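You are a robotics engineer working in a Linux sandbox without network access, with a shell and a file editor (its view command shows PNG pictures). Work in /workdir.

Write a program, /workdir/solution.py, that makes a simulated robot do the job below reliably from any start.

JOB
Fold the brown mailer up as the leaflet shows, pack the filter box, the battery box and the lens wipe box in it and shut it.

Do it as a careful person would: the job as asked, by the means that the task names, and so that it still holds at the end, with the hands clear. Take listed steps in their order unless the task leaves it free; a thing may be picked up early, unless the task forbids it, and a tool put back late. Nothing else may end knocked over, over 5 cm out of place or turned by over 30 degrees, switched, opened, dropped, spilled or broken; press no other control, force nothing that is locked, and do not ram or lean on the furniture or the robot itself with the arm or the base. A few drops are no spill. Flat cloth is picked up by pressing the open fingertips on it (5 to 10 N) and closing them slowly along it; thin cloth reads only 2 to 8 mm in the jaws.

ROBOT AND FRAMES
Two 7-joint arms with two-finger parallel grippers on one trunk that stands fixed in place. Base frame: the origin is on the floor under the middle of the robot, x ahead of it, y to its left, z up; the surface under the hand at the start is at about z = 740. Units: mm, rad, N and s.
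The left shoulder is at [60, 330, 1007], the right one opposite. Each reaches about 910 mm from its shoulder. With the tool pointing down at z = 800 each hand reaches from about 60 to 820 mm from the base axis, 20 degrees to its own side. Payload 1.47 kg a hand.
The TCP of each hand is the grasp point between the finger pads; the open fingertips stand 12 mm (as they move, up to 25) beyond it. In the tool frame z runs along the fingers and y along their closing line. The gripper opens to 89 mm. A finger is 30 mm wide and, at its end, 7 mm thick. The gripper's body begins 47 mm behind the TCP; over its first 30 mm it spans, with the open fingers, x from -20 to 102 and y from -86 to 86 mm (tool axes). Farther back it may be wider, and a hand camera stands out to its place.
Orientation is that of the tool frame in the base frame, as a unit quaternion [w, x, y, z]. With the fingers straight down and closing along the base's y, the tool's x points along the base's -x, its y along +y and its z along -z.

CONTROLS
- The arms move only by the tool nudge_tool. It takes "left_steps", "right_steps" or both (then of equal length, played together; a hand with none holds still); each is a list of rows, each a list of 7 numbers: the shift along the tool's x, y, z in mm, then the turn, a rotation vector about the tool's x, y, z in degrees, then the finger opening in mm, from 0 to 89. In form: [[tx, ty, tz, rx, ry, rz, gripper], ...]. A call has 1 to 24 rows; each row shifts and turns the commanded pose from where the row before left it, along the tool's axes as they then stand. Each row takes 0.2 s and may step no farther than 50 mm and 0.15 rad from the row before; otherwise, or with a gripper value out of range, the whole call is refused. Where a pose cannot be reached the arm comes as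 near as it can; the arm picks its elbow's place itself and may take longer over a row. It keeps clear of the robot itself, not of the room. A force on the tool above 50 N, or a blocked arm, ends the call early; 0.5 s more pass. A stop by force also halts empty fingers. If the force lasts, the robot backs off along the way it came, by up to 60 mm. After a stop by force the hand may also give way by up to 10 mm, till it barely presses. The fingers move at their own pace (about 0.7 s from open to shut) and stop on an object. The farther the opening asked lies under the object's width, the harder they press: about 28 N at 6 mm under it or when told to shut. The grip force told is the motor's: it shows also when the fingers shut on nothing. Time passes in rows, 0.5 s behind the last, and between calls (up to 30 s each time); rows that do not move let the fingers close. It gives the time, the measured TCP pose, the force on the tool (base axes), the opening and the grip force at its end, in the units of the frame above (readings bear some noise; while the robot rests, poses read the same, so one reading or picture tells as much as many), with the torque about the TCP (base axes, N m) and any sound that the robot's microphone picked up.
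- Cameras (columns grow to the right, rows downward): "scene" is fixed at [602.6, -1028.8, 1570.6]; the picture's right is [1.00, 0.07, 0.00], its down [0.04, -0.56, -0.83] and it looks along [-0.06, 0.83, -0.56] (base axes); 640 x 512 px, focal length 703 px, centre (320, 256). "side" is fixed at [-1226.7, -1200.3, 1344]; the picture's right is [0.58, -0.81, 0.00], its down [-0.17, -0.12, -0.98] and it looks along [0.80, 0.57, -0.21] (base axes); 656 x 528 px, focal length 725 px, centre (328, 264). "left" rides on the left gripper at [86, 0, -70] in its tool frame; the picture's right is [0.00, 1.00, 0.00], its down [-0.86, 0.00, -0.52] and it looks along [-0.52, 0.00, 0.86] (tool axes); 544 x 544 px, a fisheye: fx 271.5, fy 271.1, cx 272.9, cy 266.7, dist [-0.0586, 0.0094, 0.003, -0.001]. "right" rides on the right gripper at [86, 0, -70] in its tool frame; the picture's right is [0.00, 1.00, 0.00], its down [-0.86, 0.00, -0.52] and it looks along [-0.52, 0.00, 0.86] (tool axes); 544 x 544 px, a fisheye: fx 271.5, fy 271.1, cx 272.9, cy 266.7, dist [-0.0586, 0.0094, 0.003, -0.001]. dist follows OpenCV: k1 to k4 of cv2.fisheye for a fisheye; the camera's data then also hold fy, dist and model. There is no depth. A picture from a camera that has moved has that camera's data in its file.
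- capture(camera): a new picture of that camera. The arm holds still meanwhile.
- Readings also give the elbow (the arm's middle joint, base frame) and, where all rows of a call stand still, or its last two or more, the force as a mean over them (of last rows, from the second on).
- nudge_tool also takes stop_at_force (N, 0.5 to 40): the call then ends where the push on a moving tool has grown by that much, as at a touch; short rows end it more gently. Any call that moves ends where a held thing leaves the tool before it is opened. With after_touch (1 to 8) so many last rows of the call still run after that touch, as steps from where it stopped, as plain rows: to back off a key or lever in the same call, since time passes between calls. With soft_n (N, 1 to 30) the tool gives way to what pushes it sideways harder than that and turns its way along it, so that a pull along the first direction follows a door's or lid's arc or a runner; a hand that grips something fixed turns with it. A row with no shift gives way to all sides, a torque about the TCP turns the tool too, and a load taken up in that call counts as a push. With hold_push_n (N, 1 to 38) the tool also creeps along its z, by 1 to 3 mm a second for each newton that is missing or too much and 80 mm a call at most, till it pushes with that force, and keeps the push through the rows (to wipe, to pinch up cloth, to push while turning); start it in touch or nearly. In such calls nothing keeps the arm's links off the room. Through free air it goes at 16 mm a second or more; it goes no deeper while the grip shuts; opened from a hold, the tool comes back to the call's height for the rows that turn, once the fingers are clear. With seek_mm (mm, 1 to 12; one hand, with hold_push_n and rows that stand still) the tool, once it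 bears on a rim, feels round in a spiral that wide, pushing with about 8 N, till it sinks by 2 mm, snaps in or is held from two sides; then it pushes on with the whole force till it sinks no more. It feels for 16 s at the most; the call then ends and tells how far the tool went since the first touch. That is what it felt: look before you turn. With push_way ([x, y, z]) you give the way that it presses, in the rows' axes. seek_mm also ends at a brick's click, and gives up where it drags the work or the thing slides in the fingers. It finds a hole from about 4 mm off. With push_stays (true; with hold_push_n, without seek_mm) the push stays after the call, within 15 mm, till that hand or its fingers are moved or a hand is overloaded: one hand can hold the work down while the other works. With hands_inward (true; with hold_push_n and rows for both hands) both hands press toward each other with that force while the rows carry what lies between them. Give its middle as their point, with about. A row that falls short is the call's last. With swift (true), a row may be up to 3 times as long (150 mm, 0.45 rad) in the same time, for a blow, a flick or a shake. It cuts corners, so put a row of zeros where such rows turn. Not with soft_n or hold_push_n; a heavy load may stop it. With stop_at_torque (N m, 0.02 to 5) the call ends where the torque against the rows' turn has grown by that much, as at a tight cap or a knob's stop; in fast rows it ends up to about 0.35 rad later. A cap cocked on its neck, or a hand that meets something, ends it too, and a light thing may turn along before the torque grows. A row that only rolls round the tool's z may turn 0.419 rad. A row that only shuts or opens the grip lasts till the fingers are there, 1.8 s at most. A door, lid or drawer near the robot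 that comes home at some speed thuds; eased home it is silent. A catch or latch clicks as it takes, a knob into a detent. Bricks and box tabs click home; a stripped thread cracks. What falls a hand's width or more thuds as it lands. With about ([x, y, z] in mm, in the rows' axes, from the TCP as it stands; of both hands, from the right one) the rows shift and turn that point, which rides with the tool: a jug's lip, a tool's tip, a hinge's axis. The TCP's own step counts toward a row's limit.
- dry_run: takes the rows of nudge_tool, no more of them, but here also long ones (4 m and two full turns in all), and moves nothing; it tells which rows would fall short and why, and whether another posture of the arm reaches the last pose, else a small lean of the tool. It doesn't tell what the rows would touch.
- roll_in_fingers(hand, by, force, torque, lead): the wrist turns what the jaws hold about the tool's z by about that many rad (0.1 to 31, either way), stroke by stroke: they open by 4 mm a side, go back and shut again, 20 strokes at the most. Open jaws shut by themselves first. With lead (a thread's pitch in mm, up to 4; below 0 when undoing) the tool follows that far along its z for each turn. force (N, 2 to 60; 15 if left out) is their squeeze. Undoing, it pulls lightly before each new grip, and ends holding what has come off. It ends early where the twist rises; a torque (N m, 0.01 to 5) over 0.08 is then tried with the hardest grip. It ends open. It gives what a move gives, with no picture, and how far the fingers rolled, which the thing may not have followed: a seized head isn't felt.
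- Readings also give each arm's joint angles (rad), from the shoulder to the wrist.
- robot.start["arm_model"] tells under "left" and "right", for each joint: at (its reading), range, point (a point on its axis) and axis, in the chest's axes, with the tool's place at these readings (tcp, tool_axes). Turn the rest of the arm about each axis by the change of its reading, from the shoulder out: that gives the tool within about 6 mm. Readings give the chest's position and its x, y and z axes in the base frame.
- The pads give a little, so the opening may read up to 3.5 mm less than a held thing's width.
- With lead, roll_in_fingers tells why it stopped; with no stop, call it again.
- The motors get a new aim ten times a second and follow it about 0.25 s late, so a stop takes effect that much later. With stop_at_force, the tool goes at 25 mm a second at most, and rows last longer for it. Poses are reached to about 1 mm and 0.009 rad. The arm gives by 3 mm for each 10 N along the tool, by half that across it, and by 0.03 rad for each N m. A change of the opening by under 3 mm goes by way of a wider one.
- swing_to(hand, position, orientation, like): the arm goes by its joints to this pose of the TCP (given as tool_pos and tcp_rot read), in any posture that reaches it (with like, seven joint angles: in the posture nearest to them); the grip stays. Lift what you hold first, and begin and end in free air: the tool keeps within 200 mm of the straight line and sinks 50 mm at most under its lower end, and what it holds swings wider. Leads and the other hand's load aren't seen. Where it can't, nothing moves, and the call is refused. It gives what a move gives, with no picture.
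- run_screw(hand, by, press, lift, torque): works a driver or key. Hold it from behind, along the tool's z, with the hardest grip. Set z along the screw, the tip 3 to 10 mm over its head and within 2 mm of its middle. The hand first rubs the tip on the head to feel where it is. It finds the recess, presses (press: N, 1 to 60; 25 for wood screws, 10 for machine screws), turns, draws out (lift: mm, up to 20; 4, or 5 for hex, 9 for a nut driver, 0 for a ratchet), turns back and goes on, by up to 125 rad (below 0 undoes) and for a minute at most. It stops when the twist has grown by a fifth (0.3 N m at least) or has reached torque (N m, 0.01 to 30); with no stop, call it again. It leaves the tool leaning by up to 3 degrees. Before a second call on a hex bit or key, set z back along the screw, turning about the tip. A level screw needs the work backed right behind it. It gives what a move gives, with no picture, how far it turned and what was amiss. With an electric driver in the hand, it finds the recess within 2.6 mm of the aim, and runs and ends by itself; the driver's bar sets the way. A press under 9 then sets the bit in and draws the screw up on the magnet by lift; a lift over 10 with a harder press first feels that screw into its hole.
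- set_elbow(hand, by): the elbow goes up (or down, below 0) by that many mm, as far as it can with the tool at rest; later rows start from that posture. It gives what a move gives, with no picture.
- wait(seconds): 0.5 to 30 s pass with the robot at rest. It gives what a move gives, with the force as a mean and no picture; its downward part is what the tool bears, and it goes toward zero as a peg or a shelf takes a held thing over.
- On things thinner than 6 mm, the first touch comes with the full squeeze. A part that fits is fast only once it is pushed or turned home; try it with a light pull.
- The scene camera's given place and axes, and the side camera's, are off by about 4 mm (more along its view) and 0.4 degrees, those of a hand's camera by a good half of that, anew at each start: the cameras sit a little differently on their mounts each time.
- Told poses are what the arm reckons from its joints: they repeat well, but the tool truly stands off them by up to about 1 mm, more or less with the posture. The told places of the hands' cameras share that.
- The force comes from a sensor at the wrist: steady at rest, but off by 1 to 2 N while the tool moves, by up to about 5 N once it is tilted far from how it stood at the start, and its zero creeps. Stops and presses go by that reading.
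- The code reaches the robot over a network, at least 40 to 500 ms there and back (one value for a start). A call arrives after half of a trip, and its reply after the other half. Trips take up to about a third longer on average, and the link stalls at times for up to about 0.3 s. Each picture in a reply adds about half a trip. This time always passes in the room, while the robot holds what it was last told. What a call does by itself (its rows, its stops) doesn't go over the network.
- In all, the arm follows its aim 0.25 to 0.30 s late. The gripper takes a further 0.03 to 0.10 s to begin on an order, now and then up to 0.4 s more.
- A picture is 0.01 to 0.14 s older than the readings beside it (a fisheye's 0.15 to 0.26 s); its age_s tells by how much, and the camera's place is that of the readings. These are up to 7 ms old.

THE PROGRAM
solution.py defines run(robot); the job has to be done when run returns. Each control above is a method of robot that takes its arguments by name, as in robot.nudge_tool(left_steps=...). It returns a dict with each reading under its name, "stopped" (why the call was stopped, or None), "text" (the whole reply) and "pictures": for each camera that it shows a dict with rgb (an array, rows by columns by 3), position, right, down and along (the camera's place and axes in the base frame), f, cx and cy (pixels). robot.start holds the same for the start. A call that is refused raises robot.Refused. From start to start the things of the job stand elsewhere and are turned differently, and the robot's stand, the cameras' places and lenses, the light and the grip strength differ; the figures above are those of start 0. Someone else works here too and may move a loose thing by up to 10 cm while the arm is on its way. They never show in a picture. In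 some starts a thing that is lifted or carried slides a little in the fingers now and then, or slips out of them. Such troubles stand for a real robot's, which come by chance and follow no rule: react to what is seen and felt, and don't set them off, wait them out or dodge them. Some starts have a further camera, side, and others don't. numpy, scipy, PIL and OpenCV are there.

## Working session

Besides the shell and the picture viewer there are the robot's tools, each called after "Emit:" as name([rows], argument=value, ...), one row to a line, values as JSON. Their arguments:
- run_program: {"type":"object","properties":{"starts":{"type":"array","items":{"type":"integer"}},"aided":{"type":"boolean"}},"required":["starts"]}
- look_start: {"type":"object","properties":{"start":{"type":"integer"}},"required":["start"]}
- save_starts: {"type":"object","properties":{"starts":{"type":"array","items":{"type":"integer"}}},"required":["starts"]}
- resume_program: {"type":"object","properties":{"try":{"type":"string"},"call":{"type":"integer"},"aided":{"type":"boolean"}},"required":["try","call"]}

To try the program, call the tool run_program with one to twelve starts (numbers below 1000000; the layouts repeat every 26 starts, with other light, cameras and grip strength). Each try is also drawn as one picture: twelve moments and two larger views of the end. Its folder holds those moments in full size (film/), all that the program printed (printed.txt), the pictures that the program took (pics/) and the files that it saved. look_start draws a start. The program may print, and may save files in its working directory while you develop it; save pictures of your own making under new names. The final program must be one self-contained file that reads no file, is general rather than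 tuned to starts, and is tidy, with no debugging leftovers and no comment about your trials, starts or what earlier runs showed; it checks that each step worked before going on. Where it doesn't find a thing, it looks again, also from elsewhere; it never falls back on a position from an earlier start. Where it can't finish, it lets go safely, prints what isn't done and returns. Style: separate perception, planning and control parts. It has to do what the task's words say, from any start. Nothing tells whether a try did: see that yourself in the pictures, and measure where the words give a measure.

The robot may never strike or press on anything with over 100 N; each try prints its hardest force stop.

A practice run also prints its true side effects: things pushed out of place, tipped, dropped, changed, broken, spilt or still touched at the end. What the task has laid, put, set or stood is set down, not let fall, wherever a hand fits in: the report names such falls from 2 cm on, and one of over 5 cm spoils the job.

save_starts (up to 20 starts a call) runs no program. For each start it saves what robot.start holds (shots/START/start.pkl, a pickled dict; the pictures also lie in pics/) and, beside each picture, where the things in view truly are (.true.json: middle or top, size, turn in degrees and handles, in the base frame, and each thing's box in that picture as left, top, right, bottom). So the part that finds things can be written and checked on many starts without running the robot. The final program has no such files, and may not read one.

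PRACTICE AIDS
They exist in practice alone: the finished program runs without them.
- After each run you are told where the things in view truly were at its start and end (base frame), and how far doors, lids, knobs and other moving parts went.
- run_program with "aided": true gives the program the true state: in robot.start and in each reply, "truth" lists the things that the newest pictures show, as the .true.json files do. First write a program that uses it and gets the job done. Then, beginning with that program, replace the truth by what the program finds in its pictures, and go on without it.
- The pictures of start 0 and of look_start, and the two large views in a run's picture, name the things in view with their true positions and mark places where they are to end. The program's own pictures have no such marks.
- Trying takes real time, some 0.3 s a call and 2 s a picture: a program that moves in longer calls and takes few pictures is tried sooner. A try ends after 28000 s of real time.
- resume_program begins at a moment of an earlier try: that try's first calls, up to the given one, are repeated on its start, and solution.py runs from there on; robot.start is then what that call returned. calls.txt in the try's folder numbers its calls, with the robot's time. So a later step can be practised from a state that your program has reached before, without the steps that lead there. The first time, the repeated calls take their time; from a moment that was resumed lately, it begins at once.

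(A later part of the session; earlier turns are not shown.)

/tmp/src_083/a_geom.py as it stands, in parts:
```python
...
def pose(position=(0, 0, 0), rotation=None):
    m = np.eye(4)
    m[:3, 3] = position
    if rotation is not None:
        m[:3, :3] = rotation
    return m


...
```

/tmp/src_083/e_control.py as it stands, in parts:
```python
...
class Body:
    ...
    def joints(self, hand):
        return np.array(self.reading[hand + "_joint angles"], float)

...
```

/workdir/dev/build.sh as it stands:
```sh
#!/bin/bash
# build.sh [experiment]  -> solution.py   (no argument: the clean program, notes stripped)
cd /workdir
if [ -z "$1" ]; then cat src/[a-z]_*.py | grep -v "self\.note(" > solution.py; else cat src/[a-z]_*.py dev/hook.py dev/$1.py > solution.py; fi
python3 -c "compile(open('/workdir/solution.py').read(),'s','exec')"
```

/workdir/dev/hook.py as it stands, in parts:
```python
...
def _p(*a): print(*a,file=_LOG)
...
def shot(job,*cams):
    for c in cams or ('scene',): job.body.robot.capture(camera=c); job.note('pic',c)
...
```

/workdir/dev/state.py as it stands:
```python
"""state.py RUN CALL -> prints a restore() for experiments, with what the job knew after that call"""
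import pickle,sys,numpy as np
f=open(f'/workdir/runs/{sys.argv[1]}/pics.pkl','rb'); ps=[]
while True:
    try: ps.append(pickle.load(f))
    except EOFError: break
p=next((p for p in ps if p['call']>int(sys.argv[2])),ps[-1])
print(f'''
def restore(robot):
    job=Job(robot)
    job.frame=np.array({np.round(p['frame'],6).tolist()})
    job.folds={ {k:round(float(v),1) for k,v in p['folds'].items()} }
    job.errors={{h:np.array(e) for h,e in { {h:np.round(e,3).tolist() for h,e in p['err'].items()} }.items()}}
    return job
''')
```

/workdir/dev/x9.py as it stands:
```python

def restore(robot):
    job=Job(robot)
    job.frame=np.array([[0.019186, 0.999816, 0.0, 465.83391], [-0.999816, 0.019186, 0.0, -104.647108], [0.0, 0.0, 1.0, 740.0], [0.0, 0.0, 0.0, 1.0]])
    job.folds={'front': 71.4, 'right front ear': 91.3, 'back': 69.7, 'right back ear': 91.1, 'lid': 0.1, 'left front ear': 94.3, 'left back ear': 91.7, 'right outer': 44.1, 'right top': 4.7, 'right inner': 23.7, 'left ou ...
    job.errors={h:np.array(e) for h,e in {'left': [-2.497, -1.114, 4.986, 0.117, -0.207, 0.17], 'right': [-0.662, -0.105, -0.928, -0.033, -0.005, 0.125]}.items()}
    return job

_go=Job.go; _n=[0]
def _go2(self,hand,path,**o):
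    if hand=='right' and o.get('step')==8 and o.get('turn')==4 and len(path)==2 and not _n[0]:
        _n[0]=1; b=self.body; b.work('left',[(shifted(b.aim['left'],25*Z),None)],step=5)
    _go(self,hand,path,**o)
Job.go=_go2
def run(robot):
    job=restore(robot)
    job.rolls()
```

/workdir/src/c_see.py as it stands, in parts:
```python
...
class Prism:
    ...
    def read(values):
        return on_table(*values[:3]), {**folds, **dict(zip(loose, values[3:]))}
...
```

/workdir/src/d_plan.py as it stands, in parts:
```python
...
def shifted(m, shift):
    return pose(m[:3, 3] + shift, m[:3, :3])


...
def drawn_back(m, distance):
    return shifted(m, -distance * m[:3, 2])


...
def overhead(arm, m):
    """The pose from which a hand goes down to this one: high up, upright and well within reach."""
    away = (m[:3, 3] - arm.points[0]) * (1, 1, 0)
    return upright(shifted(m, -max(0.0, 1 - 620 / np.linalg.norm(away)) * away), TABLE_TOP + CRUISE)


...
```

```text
truly, parts that move: brown mailer right lid wing turns from 90 (shut) to 0 (open) degrees: 0 at the start, -1.3 to 88.8 on the way, 88 at the end; brown mailer right back ear turns from 90 (shut) to 0 (open) degrees: 0 at the start, -1 to 156.1 on the way, 89.6 at the end; brown mailer right inner wall turns from 90 (shut) to 0 (open) degrees: 0 at the start, 0 to 139.6 on the way, 90.5 at the end; brown mailer right wall top turns from 90 (shut) to 0 (open) degrees: 0 at the start, -1.9 to 92.9 on the way, 89.9 at the end; brown mailer right outer wall turns from 90 (shut) to 0 (open) degrees: 0 at the start, -0.1 to 90.5 on the way, 89.6 at the end; brown mailer left front ear turns from 90 (shut) to 0 (open) degrees: -0 at the start, -2.4 to 156.8 on the way, 89.5 at the end; brown mailer lid turns from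 90 (shut) to 0 (open) degrees: -0 at the start, -3.2 to 90.1 on the way, 90.1 at the end; brown mailer left outer wall turns from 90 (shut) to 0 (open) degrees: 0 at the start, -0.1 to 90.5 on the way, 89.6 at the end
Trying again: the battery box has moved.
The mailer is folded, packed and shut.

start 176: the program ran to its end; ended at 1356 s after 478 calls; force stops 0; side effects: none; picture: runs/087_start176/film.png
truly, at the start (base frame, mm): brown mailer middle [582.0, 33.0, 741.0], turned 40.0 degrees; filter box middle [534.0, 376.0, 748.0], turned -154.0 degrees; brown mailer inside top [579.0, 36.0, 743.0], turned 40.0 degrees; battery box middle [524.0, -203.0, 751.0], turned 120.0 degrees; lens wipe box middle [677.0, -242.0, 749.0], turned 81.0 degrees; brown mailer left inner wall middle [429.0, -94.0, 741.0], turned to 0.0 degrees (shut 90.0, open 0.0); brown mailer left wall top middle [455.0, -72.0, 741.0], turned to 0.0 degrees (shut 90.0, open 0.0); brown mailer left front ear middle [546.0, -116.0, 741.0], turned to -0.0 degrees (shut 90.0, open 0.0); brown mailer left outer wall middle [482.0, -50.0, 741.0], turned to 0.0 degrees (shut 90.0, open 0.0); brown mailer lid middle [464.0, 175.0, 741.0], turned to -0.0 degrees (shut 90.0, open 0.0); brown mailer tuck flap middle [408.0, 243.0, 741.0], turned to -0.0 degrees (shut 90.0, open 0.0); brown mailer left lid wing middle [379.0, 106.0, 741.0], turned to 0.0 degrees (shut 90.0, open 0.0); brown mailer back wall middle [523.0, 105.0, 741.0], turned to -0.0 degrees (shut 90.0, open 0.0); brown mailer left back ear middle [429.0, 26.0, 741.0], turned to 0.0 degrees (shut 90.0, open 0.0); brown mailer right lid wing middle [549.0, 246.0, 741.0], turned to 0.0 degrees (shut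 90.0, open 0.0); brown mailer right back ear middle [618.0, 182.0, 741.0], turned to 0.0 degrees (shut 90.0, open 0.0)
truly, at the end (base frame, mm): brown mailer middle [511.0, -28.0, 741.0], turned -85.0 degrees; filter box middle [496.0, -25.0, 751.0], turned 95.0 degrees; brown mailer inside top [515.0, -28.0, 743.0], turned -85.0 degrees; battery box middle [521.0, 32.0, 754.0], turned -85.0 degrees; lens wipe box middle [532.0, -82.0, 752.0], turned 100.0 degrees; brown mailer left wall top middle [503.0, 67.0, 805.0], turned to 88.5 degrees (shut 90.0, open 0.0); brown mailer right wall top middle [519.0, -123.0, 805.0], turned to 88.6 degrees (shut 90.0, open 0.0); brown mailer left front ear middle [469.0, 64.0, 772.0], turned to 89.5 degrees (shut 90.0, open 0.0); brown mailer left lid wing middle [504.0, 59.0, 781.0], turned to 87.9 degrees (shut 90.0, open 0.0); brown mailer right front ear middle [485.0, -126.0, 772.0], turned to 89.5 degrees (shut 90.0, open 0.0); brown mailer lid middle [512.0, -28.0, 804.0], turned to 89.9 degrees (shut 90.0, open 0.0); brown mailer right lid wing middle [519.0, -115.0, 781.0], turned to 88.2 degrees (shut 90.0, open 0.0); brown mailer left outer wall middle [502.0, 70.0, 773.0], turned to 89.6 degrees (shut 90.0, open 0.0); brown mailer left inner wall middle [503.0, 63.0, 774.0], turned to 91.9 degrees (shut 90.0, open 0.0); brown mailer right inner wall middle [519.0, -120.0, 774.0], turned to 91.5 degrees (shut 90.0, open 0.0); brown mailer right outer wall middle [519.0, -126.0, 773.0], turned to 89.6 degrees (shut 90.0, open 0.0)
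truly, parts that move: brown mailer left inner wall turns from 90 (shut) to 0 (open) degrees: 0 at the start, 0 to 140.4 on the way, 91.9 at the end; brown mailer left wall top turns from 90 (shut) to 0 (open) degrees: 0 at the start, -2.8 to 90.4 on the way, 88.5 at the end; brown mailer left front ear turns from 90 (shut) to 0 (open) degrees: -0 at the start, -1.8 to 154.4 on the way, 89.5 at the end; brown mailer left outer wall turns from 90 (shut) to 0 (open) degrees: 0 at the start, -0.2 to 90.5 on the way, 89.6 at the end; brown mailer lid turns from 90 (shut) to 0 (open) degrees: -0 at the start, -2.1 to 90 on the way, 89.9 at the end; brown mailer tuck flap turns from 90 (shut) to 0 (open) degrees: -0 at the start, -0 to 109.4 on the way, 89.7 at the end; brown mailer left lid wing turns from 90 (shut) to 0 (open) degrees: 0 at the start, -0.2 to 89.4 on the way, 87.9 at the end; brown mailer back wall turns from 90 (shut) to 0 (open) degrees: -0 at the start, -0.2 to 136.5 on the way, 90.4 at the end
The mailer is folded, packed and shut.
```

```bash
cd /workdir; sed -n 28,70p runs/087_start159/log.txt | cut -c1-220; tail -30 runs/087_start159/calls.txt; grep -n "Rtop\|TROUBLE\|heard" runs/087_start160/log.txt | cut -c1-200 | tail -32
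```

```text
154.1 #60 cage left 0.1 |
154.1 #60 enter right 0.1 |
165.6 #63 cage right 0.0 |
167.5 #64 caged [-0.3  0.2  0.2] [ 0.4 -1.   3.2] |
172.7 #65 slid [0.4 0.1 2.3] [ 1.2 -2.7  2.7] | ~=472,-100,742_y-92
197.3 #77 survey 348.0 [ 1.3 -1.2 -0.5 -0.   0.1 -0.2] [-0.4 -0.1 -5.2 -0.2 -0.2  0.1] | ~=471,-100,742_y-92
      seen [471.4 -99.5 -91.6]
197.3 #77 arrange [ 465. -100.  -90.] 1 |
205.5 #78 enter left 0.1 |
212.1 #81 touched [0.1 0.3 0.1] | ~=472,-100,742_y-92
215.5 #83 held [-0.1  0.  -0.4] [-2.7  2.7 25.6] |
215.5 #83 enter right 2.4 |
226.9 #88 lift 1.6 [12.2 -2.7  4.6] [-1.7 -2.2 23.3] |
227.9 #89 lift 1.6 [ 7.8 -1.1  3.9] [-1.8 -2.2 23.5] |
232.7 #90 lifting [-0.1 -0.2 -0.1] |
242.1 #93 grasp ear 0.0 [-0.1  0.6  0.1] |
   !! TROUBLE the right hand did not get hold of the ear
   >> right hand out of reach, approached as far as the arm can: row 1 (row 1: the arm would meet the robot's body; short by 35.0 mm and 0.0 rad)
   >> stopped (right hand): the force on the tool passed its limit at 61 N (the readings are from after the stop); the commanded pose is now the measured on
   !! TROUBLE a swing was stopped: stopped (right hand): the force on the tool passed its limit at 61 N (the readings are from after the stop); the commanded pose is now the measured one
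69 181.8 s swing_to
70 184.7 s swing_to
71 186.3 s nudge_tool
72 186.6 s capture
73 186.9 s capture
74 192.2 s swing_to
75 197.3 s swing_to
76 197.6 s capture
77 198.1 s capture
78 205.5 s swing_to
79 207.7 s swing_to
80 210.2 s nudge_tool
81 212.1 s nudge_tool
82 213.9 s nudge_tool
83 215.5 s nudge_tool
84 219.5 s swing_to
85 221.6 s nudge_tool
86 223.0 s nudge_tool
87 224.9 s nudge_tool
88 226.9 s nudge_tool
89 227.9 s nudge_tool
90 232.7 s nudge_tool
91 234.9 s nudge_tool
92 239.6 s nudge_tool
93 242.1 s nudge_tool
94 243.1 s nudge_tool
95 245.5 s nudge_tool
96 247.4 s swing_to
97 249.8 s swing_to
98 252.8 s nudge_tool
67:475.0 #174 lifting [ 1.8 -0.6  0.9] | Rin=59 Rout=5 Rtop=11
68:483.9 #177 grasp side wall 2.7 [-2.2  1.1 -0.4] | Rin=57 Rout=7 Rtop=10
69:490.7 #179 peak [ 1.1  1.1 -7.4] | Rin=10 Rout=83 Rtop=-3 ~=553,-5,742_y-87
70:510.8 #189 look | Rin=28 Rout=43 Rtop=1 ~=553,-5,741_y-86
71:      seen [552.8  -5.3 -86.5] f=72 Rfe=90 b=69 Rbe=90 lid=-0 Lfe=90 Lbe=92 Rout=43 Rtop=4 Rin=26
83:      seen [552.8  -5.2 -86.5] f=72 Rfe=90 b=69 Rbe=91 lid=0 Lfe=89 Lbe=93 Rout=44 Rtop=2 Rin=26 Lout=44 Ltop=3 Lin=28
89:613.2 #229 over [1.  0.8 2.6] | Lout=41 Rbe=91 Rfe=91 Rin=118 Rout=90 Rtop=11 Rw=-3
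90:614.6 #230 eased [0.4 0.2 4.5] | Lbe=87 Lfe=89 Rbe=90 Rfe=90 Rtop=10 Rw=-1
93:627.4 #239 pinch 10.9 [4.  0.7 5.5] | Lbe=86 Lfe=86 Rin=125 Rout=91 Rtop=52 ~=554,-6,741_y-86
94:630.0 #240 soft 9.2 [ 1.   1.4 -0.1] [96.2 -0.1 54.6] | Lfe=87 Rin=121 Rout=90 Rtop=58
96:637.5 #245 load 9.2 [-2.4 -3.7 10.2] 42.1 | Rin=120 Rtop=60
99:641.1 #248 load 9.2 [-1.5 -2.2 29.3] 41.9 | Rtop=61 ~=554,-7,741_y-86
100:642.4 #249 load 9.2 [-3.3 -2.8 36. ] 41.2 | Rin=113 Rtop=67
101:643.4 #250 load 9.5 [ 0.5 -1.6 36.1] 40.2 | Rin=104 Rtop=76
102:   >> heard: click, click
103:644.2 #251 load 9.5 [ 0.3 -0.7 37.6] 39.7 | Rin=100 Rtop=80
104:647.8 #252 pressed 2 [ 2.   0.7 39.6] | Rin=99 Rtop=81
105:665.8 #262 look | Rtop=80 lid=-1
106:      seen [553.5  -7.6 -85.7] f=89 Rfe=90 b=88 Rbe=90 lid=1 Lfe=89 Lbe=94 Rout=89 Rtop=90 Rin=90 Lout=42 Ltop=2 Lin=27
118:   >> heard: click, click
126:      seen [553.4 -10.3 -85.9] f=89 Rfe=90 b=88 Rbe=90 lid=1 Lfe=90 Lbe=90 Rout=88 Rtop=89 Rin=90 Lout=88 Ltop=90 Lin=90
138:   !! TROUBLE the lens wipe box slipped out
140:      seen [553.2 -10.5 -85.9] f=89 Rfe=90 b=88 Rbe=90 lid=1 Lfe=90 Lbe=90 Rout=88 Rtop=89 Rin=90 Lout=88 Ltop=90 Lin=90
146:      seen [553.3 -10.4 -85.9] f=89 Rfe=90 b=88 Rbe=90 lid=1 Lfe=90 Lbe=90 Rout=89 Rtop=89 Rin=90 Lout=89 Ltop=90 Lin=90
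156:   !! TROUBLE a move was stopped: stopped in row 8 (right hand): the held thing left the tool; the commanded pose is now the measured one
158:      seen [553.2 -10.4 -85.9] f=89 Rfe=90 b=88 Rbe=90 lid=1 Lfe=90 Lbe=90 Rout=88 Rtop=88 Rin=90 Lout=88 Ltop=90 Lin=90
170:      seen [553.5 -10.4 -85.9] f=89 Rfe=90 b=88 Rbe=90 lid=1 Lfe=90 Lbe=90 Rout=88 Rtop=88 Rin=90 Lout=88 Ltop=90 Lin=90
181:      seen [553.5 -10.3 -85.9] f=89 Rfe=90 b=88 Rbe=90 lid=1 Lfe=90 Lbe=90 Rout=88 Rtop=88 Rin=90 Lout=89 Ltop=90 Lin=90
199:      seen [555.8 -11.7 -85.9] f=87 Rfe=90 b=91 Rbe=90 lid=51 Lfe=90 Lbe=90 Rout=90 Rtop=88 Rin=90 Lout=90 Ltop=90 Lin=90 tuck=45 Lw=86 Rw=87
204:1153.8 #459 pressed [ 0. -0.  0.] [0.4 0.9 1.2] | Lin=93 Rtop=79 Rw=89 bat=569,48,754_y95 fil=539,-11,751_y5 len=577,-63,752_y-85 lid=89 tuck=90 ~=558,-12,741_y-85
206:      seen [557.9 -12.3 -85. ] f=88 Rfe=90 b=90 Rbe=90 lid=86 Lfe=90 Lbe=90 Rout=88 Rtop=88 Rin=90 Lout=88 Ltop=89 Lin=90 tuck=90 Lw=86 Rw=87
```

View /workdir/runs/087_start159/film.png

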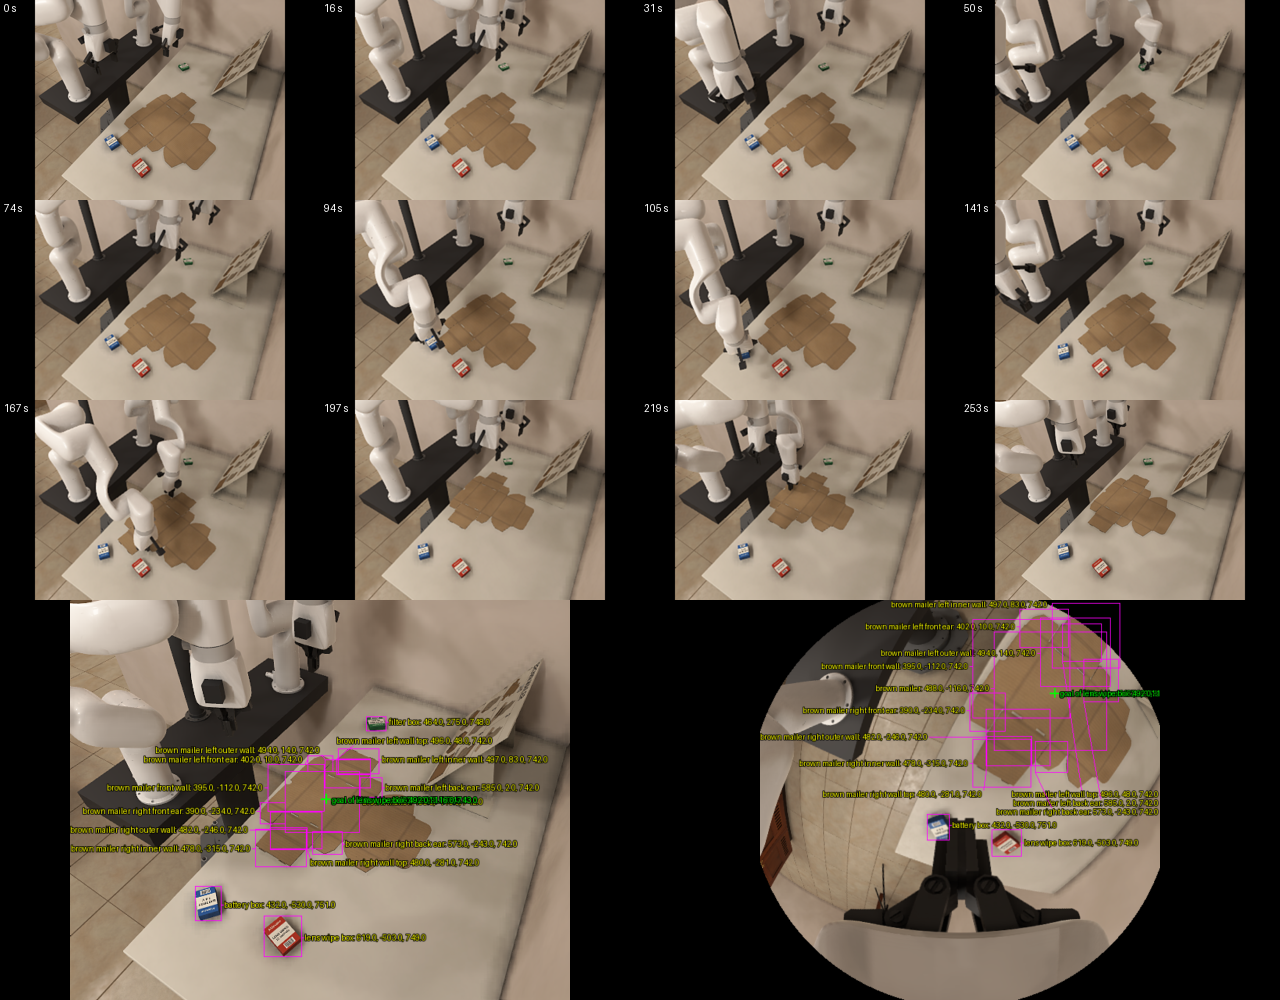

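```bash
cd /workdir && grep -h "out of reach" runs/0[67]*/log.txt runs/08*/log.txt | sed 's/[0-9.]\+ mm.*//; s/row [0-9]*/row N/g; s/rows [0-9, to]*/rows/' | sort | uniq -c; grep "out of reach" runs/07[4-9]*/log.txt runs/08*/log.txt | cut -c1-230; python3 dev/state.py 087_start159 76 > dev/x9.py && sed -i 's/^    job.frame=.*/    job.frame=on_table(471.4,-99.5,-91.6)/' dev/x9.py && cat >> dev/x9.py <<'E'
def run(robot):
    job=restore(robot); b=job.body
    np.set_printoptions(precision=2)
    def n(t): _p(t,b.pose('right')[:3,3],b.joints('right'),b.reading['right_elbow'],b.pose('left')[:3,3])
    n('at'); shot(job,'scene')
    a=b.aim['right']
    def dry(t,path):
        rows=b.rows({'right':[(m,None) for m in path]},40,8); b.aim['right']=a
        r=robot.dry_run(right_steps=rows['right']); _p(t,r['text'][:500].replace('\n',' | '))
    dry('back',[drawn_back(a,80)])
    dry('up',[shifted(a,80*Z)])
    dry('up+upright',[shifted(a,60*Z),overhead(b.arms['right'],a)])
    dry('upright',[overhead(b.arms['right'],a)])
    r=robot.nudge_tool(right_steps=[[0,0,-40,0,0,0,0],[0,0,-40,0,0,0,0],[0,0,-40,0,0,0,0]])
    _p(r.keys(),r['stopped'],r['text']); b.reading=r; n('after')
E
dev/build.sh x9
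```

```text
     13    >> left hand out of reach, approached as far as the arm can: row N (row N: the arm would meet the other arm; short by 
      1    >> right hand out of reach, approached as far as the arm can: row N (row N: joint 7 at its end (1 is at the shoulder); short by 
      2    >> right hand out of reach, approached as far as the arm can: row N (row N: the arm is stretched; short by 
      1    >> right hand out of reach, approached as far as the arm can: row N (row N: the arm would meet the robot's body; short by 
runs/076_start108/log.txt:   >> right hand out of reach, approached as far as the arm can: row 18 (row 18: the arm is stretched; short by 3.0 mm and 0.052 rad)
runs/077_start120/log.txt:   >> right hand out of reach, approached as far as the arm can: row 4 (row 4: joint 7 at its end (1 is at the shoulder); short by 10.0 mm and 0.017 rad)
runs/083_start134/log.txt:   >> right hand out of reach, approached as far as the arm can: row 18 (row 18: the arm is stretched; short by 3.0 mm and 0.052 rad)
runs/087_start159/log.txt:   >> right hand out of reach, approached as far as the arm can: row 1 (row 1: the arm would meet the robot's body; short by 35.0 mm and 0.0 rad)
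```

Emit:
resume_program(try="087_start159", call=93, aided=true)

```text
start 159: the program ran to its end; ended at 245 s after 6 calls; force stops 0; side effects: spares box front is still touched; picture: runs/088_start159/film.png
truly, at the start (base frame, mm): brown mailer middle [553.0, -239.0, 741.0], turned -105.0 degrees; filter box middle [466.0, 208.0, 748.0], turned -120.0 degrees; brown mailer inside top [557.0, -240.0, 743.0], turned -105.0 degrees; battery box middle [433.0, -475.0, 751.0], turned -110.0 degrees; lens wipe box middle [619.0, -503.0, 749.0], turned 74.0 degrees; brown mailer left front ear middle [496.0, -97.0, 741.0], turned to -0.0 degrees (shut 90.0, open 0.0); brown mailer left inner wall middle [605.0, -47.0, 741.0], turned to 0.0 degrees (shut 90.0, open 0.0); brown mailer left wall top middle [596.0, -80.0, 741.0], turned to 0.0 degrees (shut 90.0, open 0.0); brown mailer left outer wall middle [587.0, -113.0, 741.0], turned to 0.0 degrees (shut 90.0, open 0.0); brown mailer front wall middle [464.0, -215.0, 741.0], turned to 0.0 degrees (shut 90.0, open 0.0); brown mailer right front ear middle [433.0, -333.0, 741.0], turned to -0.0 degrees (shut 90.0, open 0.0); brown mailer left back ear middle [674.0, -145.0, 741.0], turned to 0.0 degrees (shut 90.0, open 0.0); brown mailer right outer wall middle [520.0, -365.0, 741.0], turned to 0.0 degrees (shut 90.0, open 0.0); brown mailer right wall top middle [511.0, -398.0, 741.0], turned to 0.0 degrees (shut 90.0, open 0.0); brown mailer right inner wall middle [502.0, -431.0, 741.0], turned to 0.0 degrees (shut 90.0, open 0.0); brown mailer back wall middle [643.0, -263.0, 741.0], turned to -0.0 degrees (shut 90.0, open 0.0)
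truly, at the end (base frame, mm): brown mailer middle [472.0, -100.0, 742.0], turned -92.0 degrees; filter box middle [464.0, 275.0, 748.0], turned -140.0 degrees; brown mailer inside top [476.0, -100.0, 743.0], turned -92.0 degrees; battery box middle [432.0, -530.0, 751.0], turned -130.0 degrees; lens wipe box middle [619.0, -503.0, 749.0], turned 74.0 degrees; brown mailer front wall middle [379.0, -97.0, 741.0], turned to 0.0 degrees (shut 90.0, open 0.0); brown mailer right front ear middle [376.0, -219.0, 741.0], turned to 0.0 degrees (shut 90.0, open 0.0); brown mailer left front ear middle [383.0, 25.0, 742.0], turned to 0.3 degrees (shut 90.0, open 0.0); brown mailer right outer wall middle [468.0, -230.0, 742.0], turned to 0.0 degrees (shut 90.0, open 0.0); brown mailer right wall top middle [467.0, -264.0, 742.0], turned to 0.0 degrees (shut 90.0, open 0.0); brown mailer left outer wall middle [475.0, 30.0, 742.0], turned to 0.0 degrees (shut 90.0, open 0.0); brown mailer right inner wall middle [466.0, -299.0, 742.0], turned to -0.0 degrees (shut 90.0, open 0.0); brown mailer left wall top middle [476.0, 65.0, 742.0], turned to 0.0 degrees (shut 90.0, open 0.0); brown mailer back wall middle [565.0, -102.0, 742.0], turned to -0.0 degrees (shut 90.0, open 0.0); brown mailer left inner wall middle [477.0, 99.0, 742.0], turned to -0.0 degrees (shut 90.0, open 0.0); brown mailer left back ear middle [567.0, 20.0, 742.0], turned to 0.0 degrees (shut 90.0, open 0.0)
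truly, parts that move: brown mailer left front ear turns from 90 (shut) to 0 (open) degrees: -0 at the start, -0 to 0.3 on the way, 0.3 at the end; brown mailer left inner wall turns from 90 (shut) to 0 (open) degrees: 0 at the start, 0 to 0 on the way, -0 at the end; brown mailer left wall top turns from 90 (shut) to 0 (open) degrees: 0 at the start, 0 to 0 on the way, 0 at the end; brown mailer left outer wall turns from 90 (shut) to 0 (open) degrees: 0 at the start, 0 to 0 on the way, 0 at the end; brown mailer front wall turns from 90 (shut) to 0 (open) degrees: 0 at the start, 0 to 0 on the way, 0 at the end; brown mailer right front ear turns from 90 (shut) to 0 (open) degrees: -0 at the start, -0 to -0 on the way, 0 at the end; brown mailer left back ear turns from 90 (shut) to 0 (open) degrees: 0 at the start, 0 to 0 on the way, 0 at the end; brown mailer right outer wall turns from 90 (shut) to 0 (open) degrees: 0 at the start, 0 to 0 on the way, 0 at the end
```

```bash
cd /workdir && cat runs/088_start159/log.txt | cut -c1-900; ls runs/088_start159/pics
```

```text
at [ 363.  -219.8  791.4] [-1.87  1.1   1.27  2.92 -2.3   0.42 -1.51] [29.0, -601.9, 1125.1] [388.7 -77.1 766.8]
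242.1 #1 pic scene | bat=432,-530,751_y-130 fil=464,275,748_y-140 len=619,-503,749_y74 ~=472,-100,742_y-92
back right hand would fall short: row 1, 2 (row 1: the arm would meet the robot's body; short by 35.0 mm and 0.0 rad; another posture of the arm reaches the last pose)
up every row is in reach
up+upright right hand would fall short: row 8 (row 8: joint 3, 5 at its end (1 is at the shoulder); short by 37.0 mm and 0.14 rad; another posture of the arm reaches the last pose)
upright right hand would fall short: row 7 (row 7: joint 3, 5 at its end (1 is at the shoulder); short by 40.0 mm and 0.122 rad; another posture of the arm reaches the last pose)
dict_keys(['stopped', 'text', 'time', 'left_tool_pos', 'left_tcp_rot', 'left_force', 'left_still pressing with', 'left_torque', 'left_width', 'left_finger_force', 'left_joint angles', 'left_elbow', 'right_tool_pos', 'right_tcp_rot', 'right_force', 'right_torque', 'right_width', 'right_finger_force', 'right_joint angles', 'right_elbow', 'right hand out of reach, approached as far as the arm can', "right joints allow a turn about the tool's z of", 'chest position', 'chest axes', 'truth', 'pictures']) None time: 244.5
left_tool_pos: [388.7, -77.1, 766.8]
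left_tcp_rot: [0.009, 0.717, 0.697, 0.0]
left_force: [-2.3, 1.8, 23.4]
left_still pressing with: 24
left_torque: [0.29, -0.07, 0.01]
left_width: 0.0
left_finger_force: 21.9
left_joint angles: [0.908, 0.471, -0.016, 2.044, 0.012, 0.611, 2.424]
left_elbow: [170.9, 189.1, 1244.2]
right_tool_pos: [360.9, -221.7, 794.5]
right_tcp_rot: [0.243, 0.081, 0.934, 0.248]
right_force: [0.6, -0.2, 0.2]
right_torque: [-0.01, 0.08, 0.07]
right_width: 0.0
right_finger_force: 22.7
right_joint angles: [-1.892, 1.086, 1.283, 2.936, -2.279, 0.401, -1.524]
right_elbow: [23.9, -598.1, 1131.1]
right hand out of reach, approached as far as the arm can: row 1 (row 1: the arm would meet the robot's body; short by 35.0 mm and 0.0 rad)
right joints allow a turn about the tool's z of: [0.0, -2.793]
chest position: [-0.2, -0.0, 1006.9]
chest axes: [[1.0, 0.0, 0.0003], [0.0, 1.0, -0.0001], [-0.0003, 0.0001, 1.0]]
after [ 360.9 -221.7  794.5] [-1.89  1.09  1.28  2.94 -2.28  0.4  -1.52] [23.9, -598.1, 1131.1] [388.7 -77.1 766.8]
123_scene.json
123_scene.png
```

```bash
cd /workdir && cat > /tmp/tops.py <<'E'
import sys,glob,re
rows=[]
for d in sorted(sum([glob.glob('runs/%s_start*/log.txt'%r.zfill(3)) for r in sys.argv[1:]],[])):
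    L=open(d).read().split('\n'); st={}; side=None; loads=[]; res=[]
    for l in L:
        if l.startswith('      seen'): continue
        st.update(dict(re.findall(r'\b([LR]top|[LR]in|f|b)=(-?\d+)',l)))
        m=re.search(r'soft \S+ \[.*?\] \[ *(-?[\d.]+)',l)
        if m: side='R' if float(m.group(1))>0 else 'L'; loads=[]
        m=re.search(r' load \S+ \[(.*?)\] (\S+)',l)
        if m: loads.append((float(m.group(1).split()[2]),float(m.group(2)),st.get(side+'top')))
        m=re.search(r' pressed (\d) \[(.*?)\]',l)
        if m: res.append((side,m.group(1),m.group(2),st.get(side+'top'),loads[-3:]))
    for r in res: rows.append((int(r[3]),d[5:-8],*r,'end',st.get(r[0]+'top')))
for r in sorted(rows): print(*r[1:])
E
python3 /tmp/tops.py 87 83 77 76 74 | grep -v start133 | awk 'NR<=22 || NR%8==0' | cut -c1-200; python3 /tmp/tops.py 87 83 77 76 74 | grep -v start133| wc -l;  python3 /tmp/tops.py 87 83 77 76 74 | grep -v start133 | awk '{print $NF}' | sort -n | uniq -c | tr '\n' ' '
```

```text
083_start138 R 0  6.  -1.7 43.8 70 [(27.2, 42.6, '61'), (34.4, 41.9, '68'), (38.6, 41.6, '69')] end 87
087_start160 R 2  2.   0.7 39.6 81 [(36.0, 41.2, '67'), (36.1, 40.2, '76'), (37.6, 39.7, '80')] end 79
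076_start103 R 2  2.4 -2.3 40.3 87 [(25.6, 42.4, '69'), (31.1, 40.9, '80'), (38.3, 39.9, '86')] end 84
076_start108 L 2 -0.6 -1.6 40.8 87 [(33.0, 39.8, '81'), (36.9, 39.4, '82'), (37.6, 38.9, '85')] end 84
087_start158 R 2  1.3 -0.9 39.5 87 [(27.9, 41.9, '66'), (32.3, 40.1, '80'), (38.4, 39.3, '85')] end 83
087_start169 R 2 -1.7 -0.9 39.1 87 [(25.3, 42.2, '67'), (31.7, 41.7, '68'), (40.3, 41.2, '70')] end 84
074_start92 L 2 -1.  -2.1 40.9 88 [(26.6, 39.9, '80'), (32.7, 39.6, '81'), (38.7, 38.8, '86')] end 86
074_start96 L 2 -0.8 -2.1 40.9 88 [(27.4, 39.9, '81'), (34.2, 39.4, '82'), (38.5, 39.0, '86')] end 86
076_start101 L 2  0.1 -0.9 40.3 88 [(36.4, 39.0, '86'), (37.5, 38.9, '86'), (38.6, 38.9, '86')] end 86
077_start113 R 2  2.3 -1.2 39.6 88 [(32.6, 38.9, '82'), (35.8, 38.2, '86'), (38.7, 38.0, '87')] end 82
087_start156 L 2 -0.5 -0.6 41.2 88 [(29.2, 39.8, '80'), (36.7, 38.9, '86'), (38.3, 38.8, '86')] end 86
087_start156 R 2  2.7 -1.6 40.2 88 [(24.6, 40.2, '80'), (32.5, 39.6, '82'), (38.4, 38.9, '87')] end 86
087_start157 L 2 -1.  -0.5 40.7 88 [(30.6, 39.7, '80'), (36.1, 38.9, '86'), (39.1, 38.8, '86')] end 87
087_start157 R 2  2.8 -2.4 38.6 88 [(23.4, 40.3, '76'), (31.6, 39.0, '82'), (38.7, 38.4, '87')] end 85
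074_start88 L 2  0.4  1.3 41.3 89 [(27.3, 38.9, '82'), (34.0, 38.1, '86'), (38.0, 37.9, '87')] end 87
074_start88 R 2  2.7 -0.6 40.  89 [(22.5, 40.0, '80'), (30.7, 38.7, '85'), (37.7, 38.2, '87')] end 85
074_start90 L 2 -0.6 -0.2 38.4 89 [(28.7, 39.6, '81'), (37.2, 38.5, '87'), (38.2, 38.4, '88')] end 88
074_start97 L 2 -2.9 -2.  39.8 89 [(27.7, 39.1, '81'), (32.1, 38.5, '86'), (37.6, 38.1, '87')] end 87
074_start98 L 2 -0.5  1.4 40.3 89 [(33.8, 37.7, '86'), (37.0, 37.4, '88'), (38.6, 37.3, '88')] end 87
076_start100 L 2 -0.7  0.1 40.4 89 [(28.3, 39.2, '83'), (34.9, 38.5, '86'), (39.7, 38.4, '88')] end 88
076_start108 R 2  0.4  1.  41.  89 [(34.1, 39.7, '85'), (37.5, 39.5, '86'), (38.8, 39.4, '87')] end 85
076_start111 L 2 -0.7 -1.7 39.5 89 [(29.5, 39.0, '81'), (36.7, 38.3, '87'), (38.1, 38.1, '87')] end 88
077_start112 L 2 -1.2  0.4 39.8 89 [(28.9, 38.9, '84'), (35.7, 38.5, '86'), (38.5, 38.2, '87')] end 82
083_start139 L 2 -1.5 -0.8 39.9 89 [(28.4, 39.5, '82'), (36.4, 38.9, '86'), (39.0, 38.8, '87')] end 88
087_start167 L 2 -3.3 -1.1 40.6 89 [(25.2, 39.2, '80'), (30.5, 38.8, '85'), (37.6, 38.4, '87')] end 87
077_start114 R 2  1.7  0.4 40.7 90 [(34.4, 38.3, '87'), (37.5, 38.1, '87'), (39.5, 37.9, '88')] end 82
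083_start138 R 2  6.  -1.7 39.2 90 [(22.3, 40.9, '68'), (28.2, 40.4, '70'), (38.2, 39.9, '71')] end 87
074_start90 R 2  0.5 -0.  39.6 91 [(32.3, 38.0, '86'), (37.2, 37.5, '89'), (38.6, 37.4, '91')] end 88
074_start91 R 2 -0.5 -1.8 41.6 92 [(29.8, 38.5, '86'), (37.1, 37.6, '90'), (40.0, 37.4, '91')] end 89
074_start95 L 2 -4.1 -0.7 46.3 93 [(26.8, 39.3, '81'), (32.6, 38.5, '86'), (43.6, 38.3, '92')] end 91
087_start175 R 2 -0.9  0.7 41.1 93 [(36.4, 38.4, '90'), (37.1, 38.2, '90'), (38.6, 38.0, '92')] end 90
93
      1 79       3 82       2 83       8 84       6 85      16 86      19 87      14 88       9 89      10 90       4 91       1 92 
```

```bash
cd /workdir && python3 dev/state.py 087_start159 76 > dev/x9.py && sed -i 's/^    job.frame=.*/    job.frame=on_table(471.4,-99.5,-91.6)/' dev/x9.py && cat >> dev/x9.py <<'E'
def run(robot):
    job=restore(robot); b=job.body
    np.set_printoptions(precision=2)
    def n(t): _p(t,b.reading['time'],b.pose('right')[:3,3],b.joints('right'),[ (k,v) for k,v in b.reading.items() if 'reach' in k],b.reading['stopped'])
    n('at')
    def up(d): return [*map(float,b.pose('right')[:3,:3].T@(d*Z)),0,0,0,0]
    b.reading=robot.nudge_tool(right_steps=[[0,0,-40,0,0,0,0],up(30),up(30)]); n('short')
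    b.reading=robot.nudge_tool(right_steps=[[0,0,0,0,0,0,0]]); n('zero')
    b.reading=robot.nudge_tool(right_steps=[up(30)]); n('up30')
    for k in range(3): b.reading=robot.nudge_tool(right_steps=[up(40)]*2); n('up80')
E
dev/build.sh x9
```

```text
(no output)
```

Emit:
resume_program(try="087_start159", call=93, aided=true)

```text
start 159: the program ran to its end; ended at 249 s after 6 calls; force stops 0; side effects: spares box front is still touched; picture: runs/089_start159/film.png
truly, at the start (base frame, mm): brown mailer middle [553.0, -239.0, 741.0], turned -105.0 degrees; filter box middle [466.0, 208.0, 748.0], turned -120.0 degrees; brown mailer inside top [557.0, -240.0, 743.0], turned -105.0 degrees; battery box middle [433.0, -475.0, 751.0], turned -110.0 degrees; lens wipe box middle [619.0, -503.0, 749.0], turned 74.0 degrees; brown mailer left front ear middle [496.0, -97.0, 741.0], turned to -0.0 degrees (shut 90.0, open 0.0); brown mailer left inner wall middle [605.0, -47.0, 741.0], turned to 0.0 degrees (shut 90.0, open 0.0); brown mailer left wall top middle [596.0, -80.0, 741.0], turned to 0.0 degrees (shut 90.0, open 0.0); brown mailer left outer wall middle [587.0, -113.0, 741.0], turned to 0.0 degrees (shut 90.0, open 0.0); brown mailer front wall middle [464.0, -215.0, 741.0], turned to 0.0 degrees (shut 90.0, open 0.0); brown mailer right front ear middle [433.0, -333.0, 741.0], turned to -0.0 degrees (shut 90.0, open 0.0); brown mailer left back ear middle [674.0, -145.0, 741.0], turned to 0.0 degrees (shut 90.0, open 0.0); brown mailer right outer wall middle [520.0, -365.0, 741.0], turned to 0.0 degrees (shut 90.0, open 0.0); brown mailer right wall top middle [511.0, -398.0, 741.0], turned to 0.0 degrees (shut 90.0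, open 0.0); brown mailer right inner wall middle [502.0, -431.0, 741.0], turned to 0.0 degrees (shut 90.0, open 0.0); brown mailer back wall middle [643.0, -263.0, 741.0], turned to -0.0 degrees (shut 90.0, open 0.0)
truly, at the end (base frame, mm): brown mailer middle [472.0, -100.0, 742.0], turned -92.0 degrees; filter box middle [464.0, 275.0, 748.0], turned -140.0 degrees; brown mailer inside top [476.0, -100.0, 743.0], turned -92.0 degrees; battery box middle [432.0, -530.0, 751.0], turned -130.0 degrees; lens wipe box middle [619.0, -503.0, 749.0], turned 74.0 degrees; brown mailer front wall middle [379.0, -97.0, 741.0], turned to 0.0 degrees (shut 90.0, open 0.0); brown mailer left front ear middle [383.0, 25.0, 742.0], turned to 0.3 degrees (shut 90.0, open 0.0); brown mailer left outer wall middle [475.0, 30.0, 742.0], turned to 0.0 degrees (shut 90.0, open 0.0); brown mailer right front ear middle [376.0, -219.0, 741.0], turned to 0.0 degrees (shut 90.0, open 0.0); brown mailer left wall top middle [476.0, 65.0, 742.0], turned to 0.0 degrees (shut 90.0, open 0.0); brown mailer right outer wall middle [468.0, -230.0, 742.0], turned to 0.0 degrees (shut 90.0, open 0.0); brown mailer back wall middle [565.0, -102.0, 742.0], turned to -0.0 degrees (shut 90.0, open 0.0); brown mailer left inner wall middle [477.0, 99.0, 742.0], turned to -0.0 degrees (shut 90.0, open 0.0); brown mailer left back ear middle [567.0, 20.0, 742.0], turned to 0.0 degrees (shut 90.0, open 0.0); brown mailer right wall top middle [467.0, -264.0, 742.0], turned to 0.0 degrees (shut 90.0, open 0.0); brown mailer right back ear middle [560.0, -225.0, 742.0], turned to -0.0 degrees (shut 90.0, open 0.0)
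truly, parts that move: brown mailer left front ear turns from 90 (shut) to 0 (open) degrees: -0 at the start, -0 to 0.3 on the way, 0.3 at the end; brown mailer left inner wall turns from 90 (shut) to 0 (open) degrees: 0 at the start, 0 to 0 on the way, -0 at the end; brown mailer left wall top turns from 90 (shut) to 0 (open) degrees: 0 at the start, 0 to 0 on the way, 0 at the end; brown mailer left outer wall turns from 90 (shut) to 0 (open) degrees: 0 at the start, 0 to 0 on the way, 0 at the end; brown mailer front wall turns from 90 (shut) to 0 (open) degrees: 0 at the start, 0 to 0 on the way, 0 at the end; brown mailer right front ear turns from 90 (shut) to 0 (open) degrees: -0 at the start, -0 to -0 on the way, 0 at the end; brown mailer left back ear turns from 90 (shut) to 0 (open) degrees: 0 at the start, 0 to 0 on the way, 0 at the end; brown mailer right outer wall turns from 90 (shut) to 0 (open) degrees: 0 at the start, 0 to 0 on the way, 0 at the end
```

```bash
cd /workdir && cat runs/089_start159/log.txt | cut -c1-400; grep -B3 -A3 "out of reach" runs/077_start120/log.txt runs/083_start134/log.txt | cut -c1-200; grep -l "meet the other arm" runs/0[67]*/log.txt | tr '\n' ' '
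```

```text
at 242.1 [ 363.  -219.8  791.4] [-1.87  1.1   1.27  2.92 -2.3   0.42 -1.51] [] None
short 243.1 [ 360.8 -221.7  794.4] [-1.89  1.09  1.28  2.94 -2.28  0.4  -1.52] [('right hand out of reach, approached as far as the arm can', "row 1 (row 1: the arm would meet the robot's body; short by 35.0 mm and 0.0 rad)")] None
zero 244.1 [ 361.1 -221.9  794.3] [-1.89  1.09  1.28  2.93 -2.28  0.4  -1.52] [] None
up30 245.5 [ 360.4 -222.   824. ] [-1.93  0.77  1.53  2.91 -2.26  0.14 -1.25] [] None
up80 246.7 [ 361.1 -221.9  904.2] [-2.7   0.43  2.47  2.8  -2.23 -0.38 -0.88] [] None
up80 248.1 [ 361.  -222.   984.1] [-2.83  0.53  2.78  2.57 -2.61 -0.6  -0.25] [] None
up80 249.3 [ 361.3 -222.  1064.1] [-2.76  0.57  2.85  2.33 -2.81 -0.79  0.09] [] None
runs/077_start120/log.txt-871.3 #338 enter right 0.5 |
runs/077_start120/log.txt-881.3 #341 hover lens wipe box 6.4 0.3 74.4 |
runs/077_start120/log.txt-888.1 #344 gripped 47.5 | len=428,-382,749_y-41
runs/077_start120/log.txt:   >> right hand out of reach, approached as far as the arm can: row 4 (row 4: joint 7 at its end (1 is at the shoulder); short by 10.0 mm and 0.017 rad)
runs/077_start120/log.txt-   EMULATED SLIP lens wipe box 100
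runs/077_start120/log.txt-   !! TROUBLE emulated slip
runs/077_start120/log.txt-908.2 #353 look | len=457,-268,749_y-121
--
runs/083_start134/log.txt-242.1 #91 lift 1.2 [ 5.5 -2.7  3.1] [-2.2 -5.5 24.1] | ~=554,-1,742_y-88
runs/083_start134/log.txt-242.9 #92 lift 1.2 [ 6.5 -2.1  3.3] [-2.2 -5.3 24.2] |
runs/083_start134/log.txt-247.5 #93 lifting [ 3.3 -2.4  5.6] | Rbe=72
runs/083_start134/log.txt:   >> right hand out of reach, approached as far as the arm can: row 18 (row 18: the arm is stretched; short by 3.0 mm and 0.052 rad)
runs/083_start134/log.txt-256.7 #96 grasp ear 2.7 [ 1.3 -1.   0.1] | Rbe=60
runs/083_start134/log.txt-282.1 #102 peak [ 0.2  2.  14.1] | Lbe=-4 Rin=1 Rout=-2 Rtop=1 b=137 f=78 ~=552,0,744_y-88_t1
runs/083_start134/log.txt-300.9 #110 look | Lbe=-1 Rbe=20 ~=546,-7,742_y-83
runs/065_start24/log.txt runs/065_start29/log.txt runs/065_start60/log.txt runs/065_start72/log.txt runs/069_start22/log.txt runs/069_start78/log.txt runs/069_start79/log.txt runs/069_start81/log.txt runs/069_start82/log.txt runs/069_start84/log.txt runs/069_start85/log.txt runs/069_start86/log.txt runs/069_start87/log.txt 
```

```bash
cd /workdir && sed -n 1,40p src/a_geom.py && grep -n "class Trouble" -A4 src/*.py && grep -n "\.rows(" -r src dev/hook.py
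```

```text
"""Folds the brown mailer, packs the three small boxes in it and shuts it.

Parts: geometry and models, perception, planning, control, and the job itself.
Lengths are in mm, forces in N, angles in degrees (joint angles in rad).
"""
import contextlib
import copy
import math
from collections import namedtuple

import cv2
import numpy as np
from scipy.spatial.transform import Rotation

# ---------------------------------------------------------------------------
# Geometry
# ---------------------------------------------------------------------------

HANDS = ("left", "right")
SIDE = {"left": -1.0, "right": 1.0}
END = {"front": -1.0, "back": 1.0}
OTHER = {"left": "right", "right": "left"}
X, Y, Z = np.eye(3)


class Trouble(Exception):
    """A step did not work and could not be put right."""


def vec(*values):
    return np.array(values, float)


def unit(v):
    return v / np.linalg.norm(v)


def sin(angle):
    return math.sin(math.radians(angle))

src/a_geom.py:26:class Trouble(Exception):
src/a_geom.py-27-    """A step did not work and could not be put right."""
src/a_geom.py-28-
src/a_geom.py-29-
src/a_geom.py-30-def vec(*values):
src/e_control.py:72:        rows = self.rows(paths, step, turn)
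```

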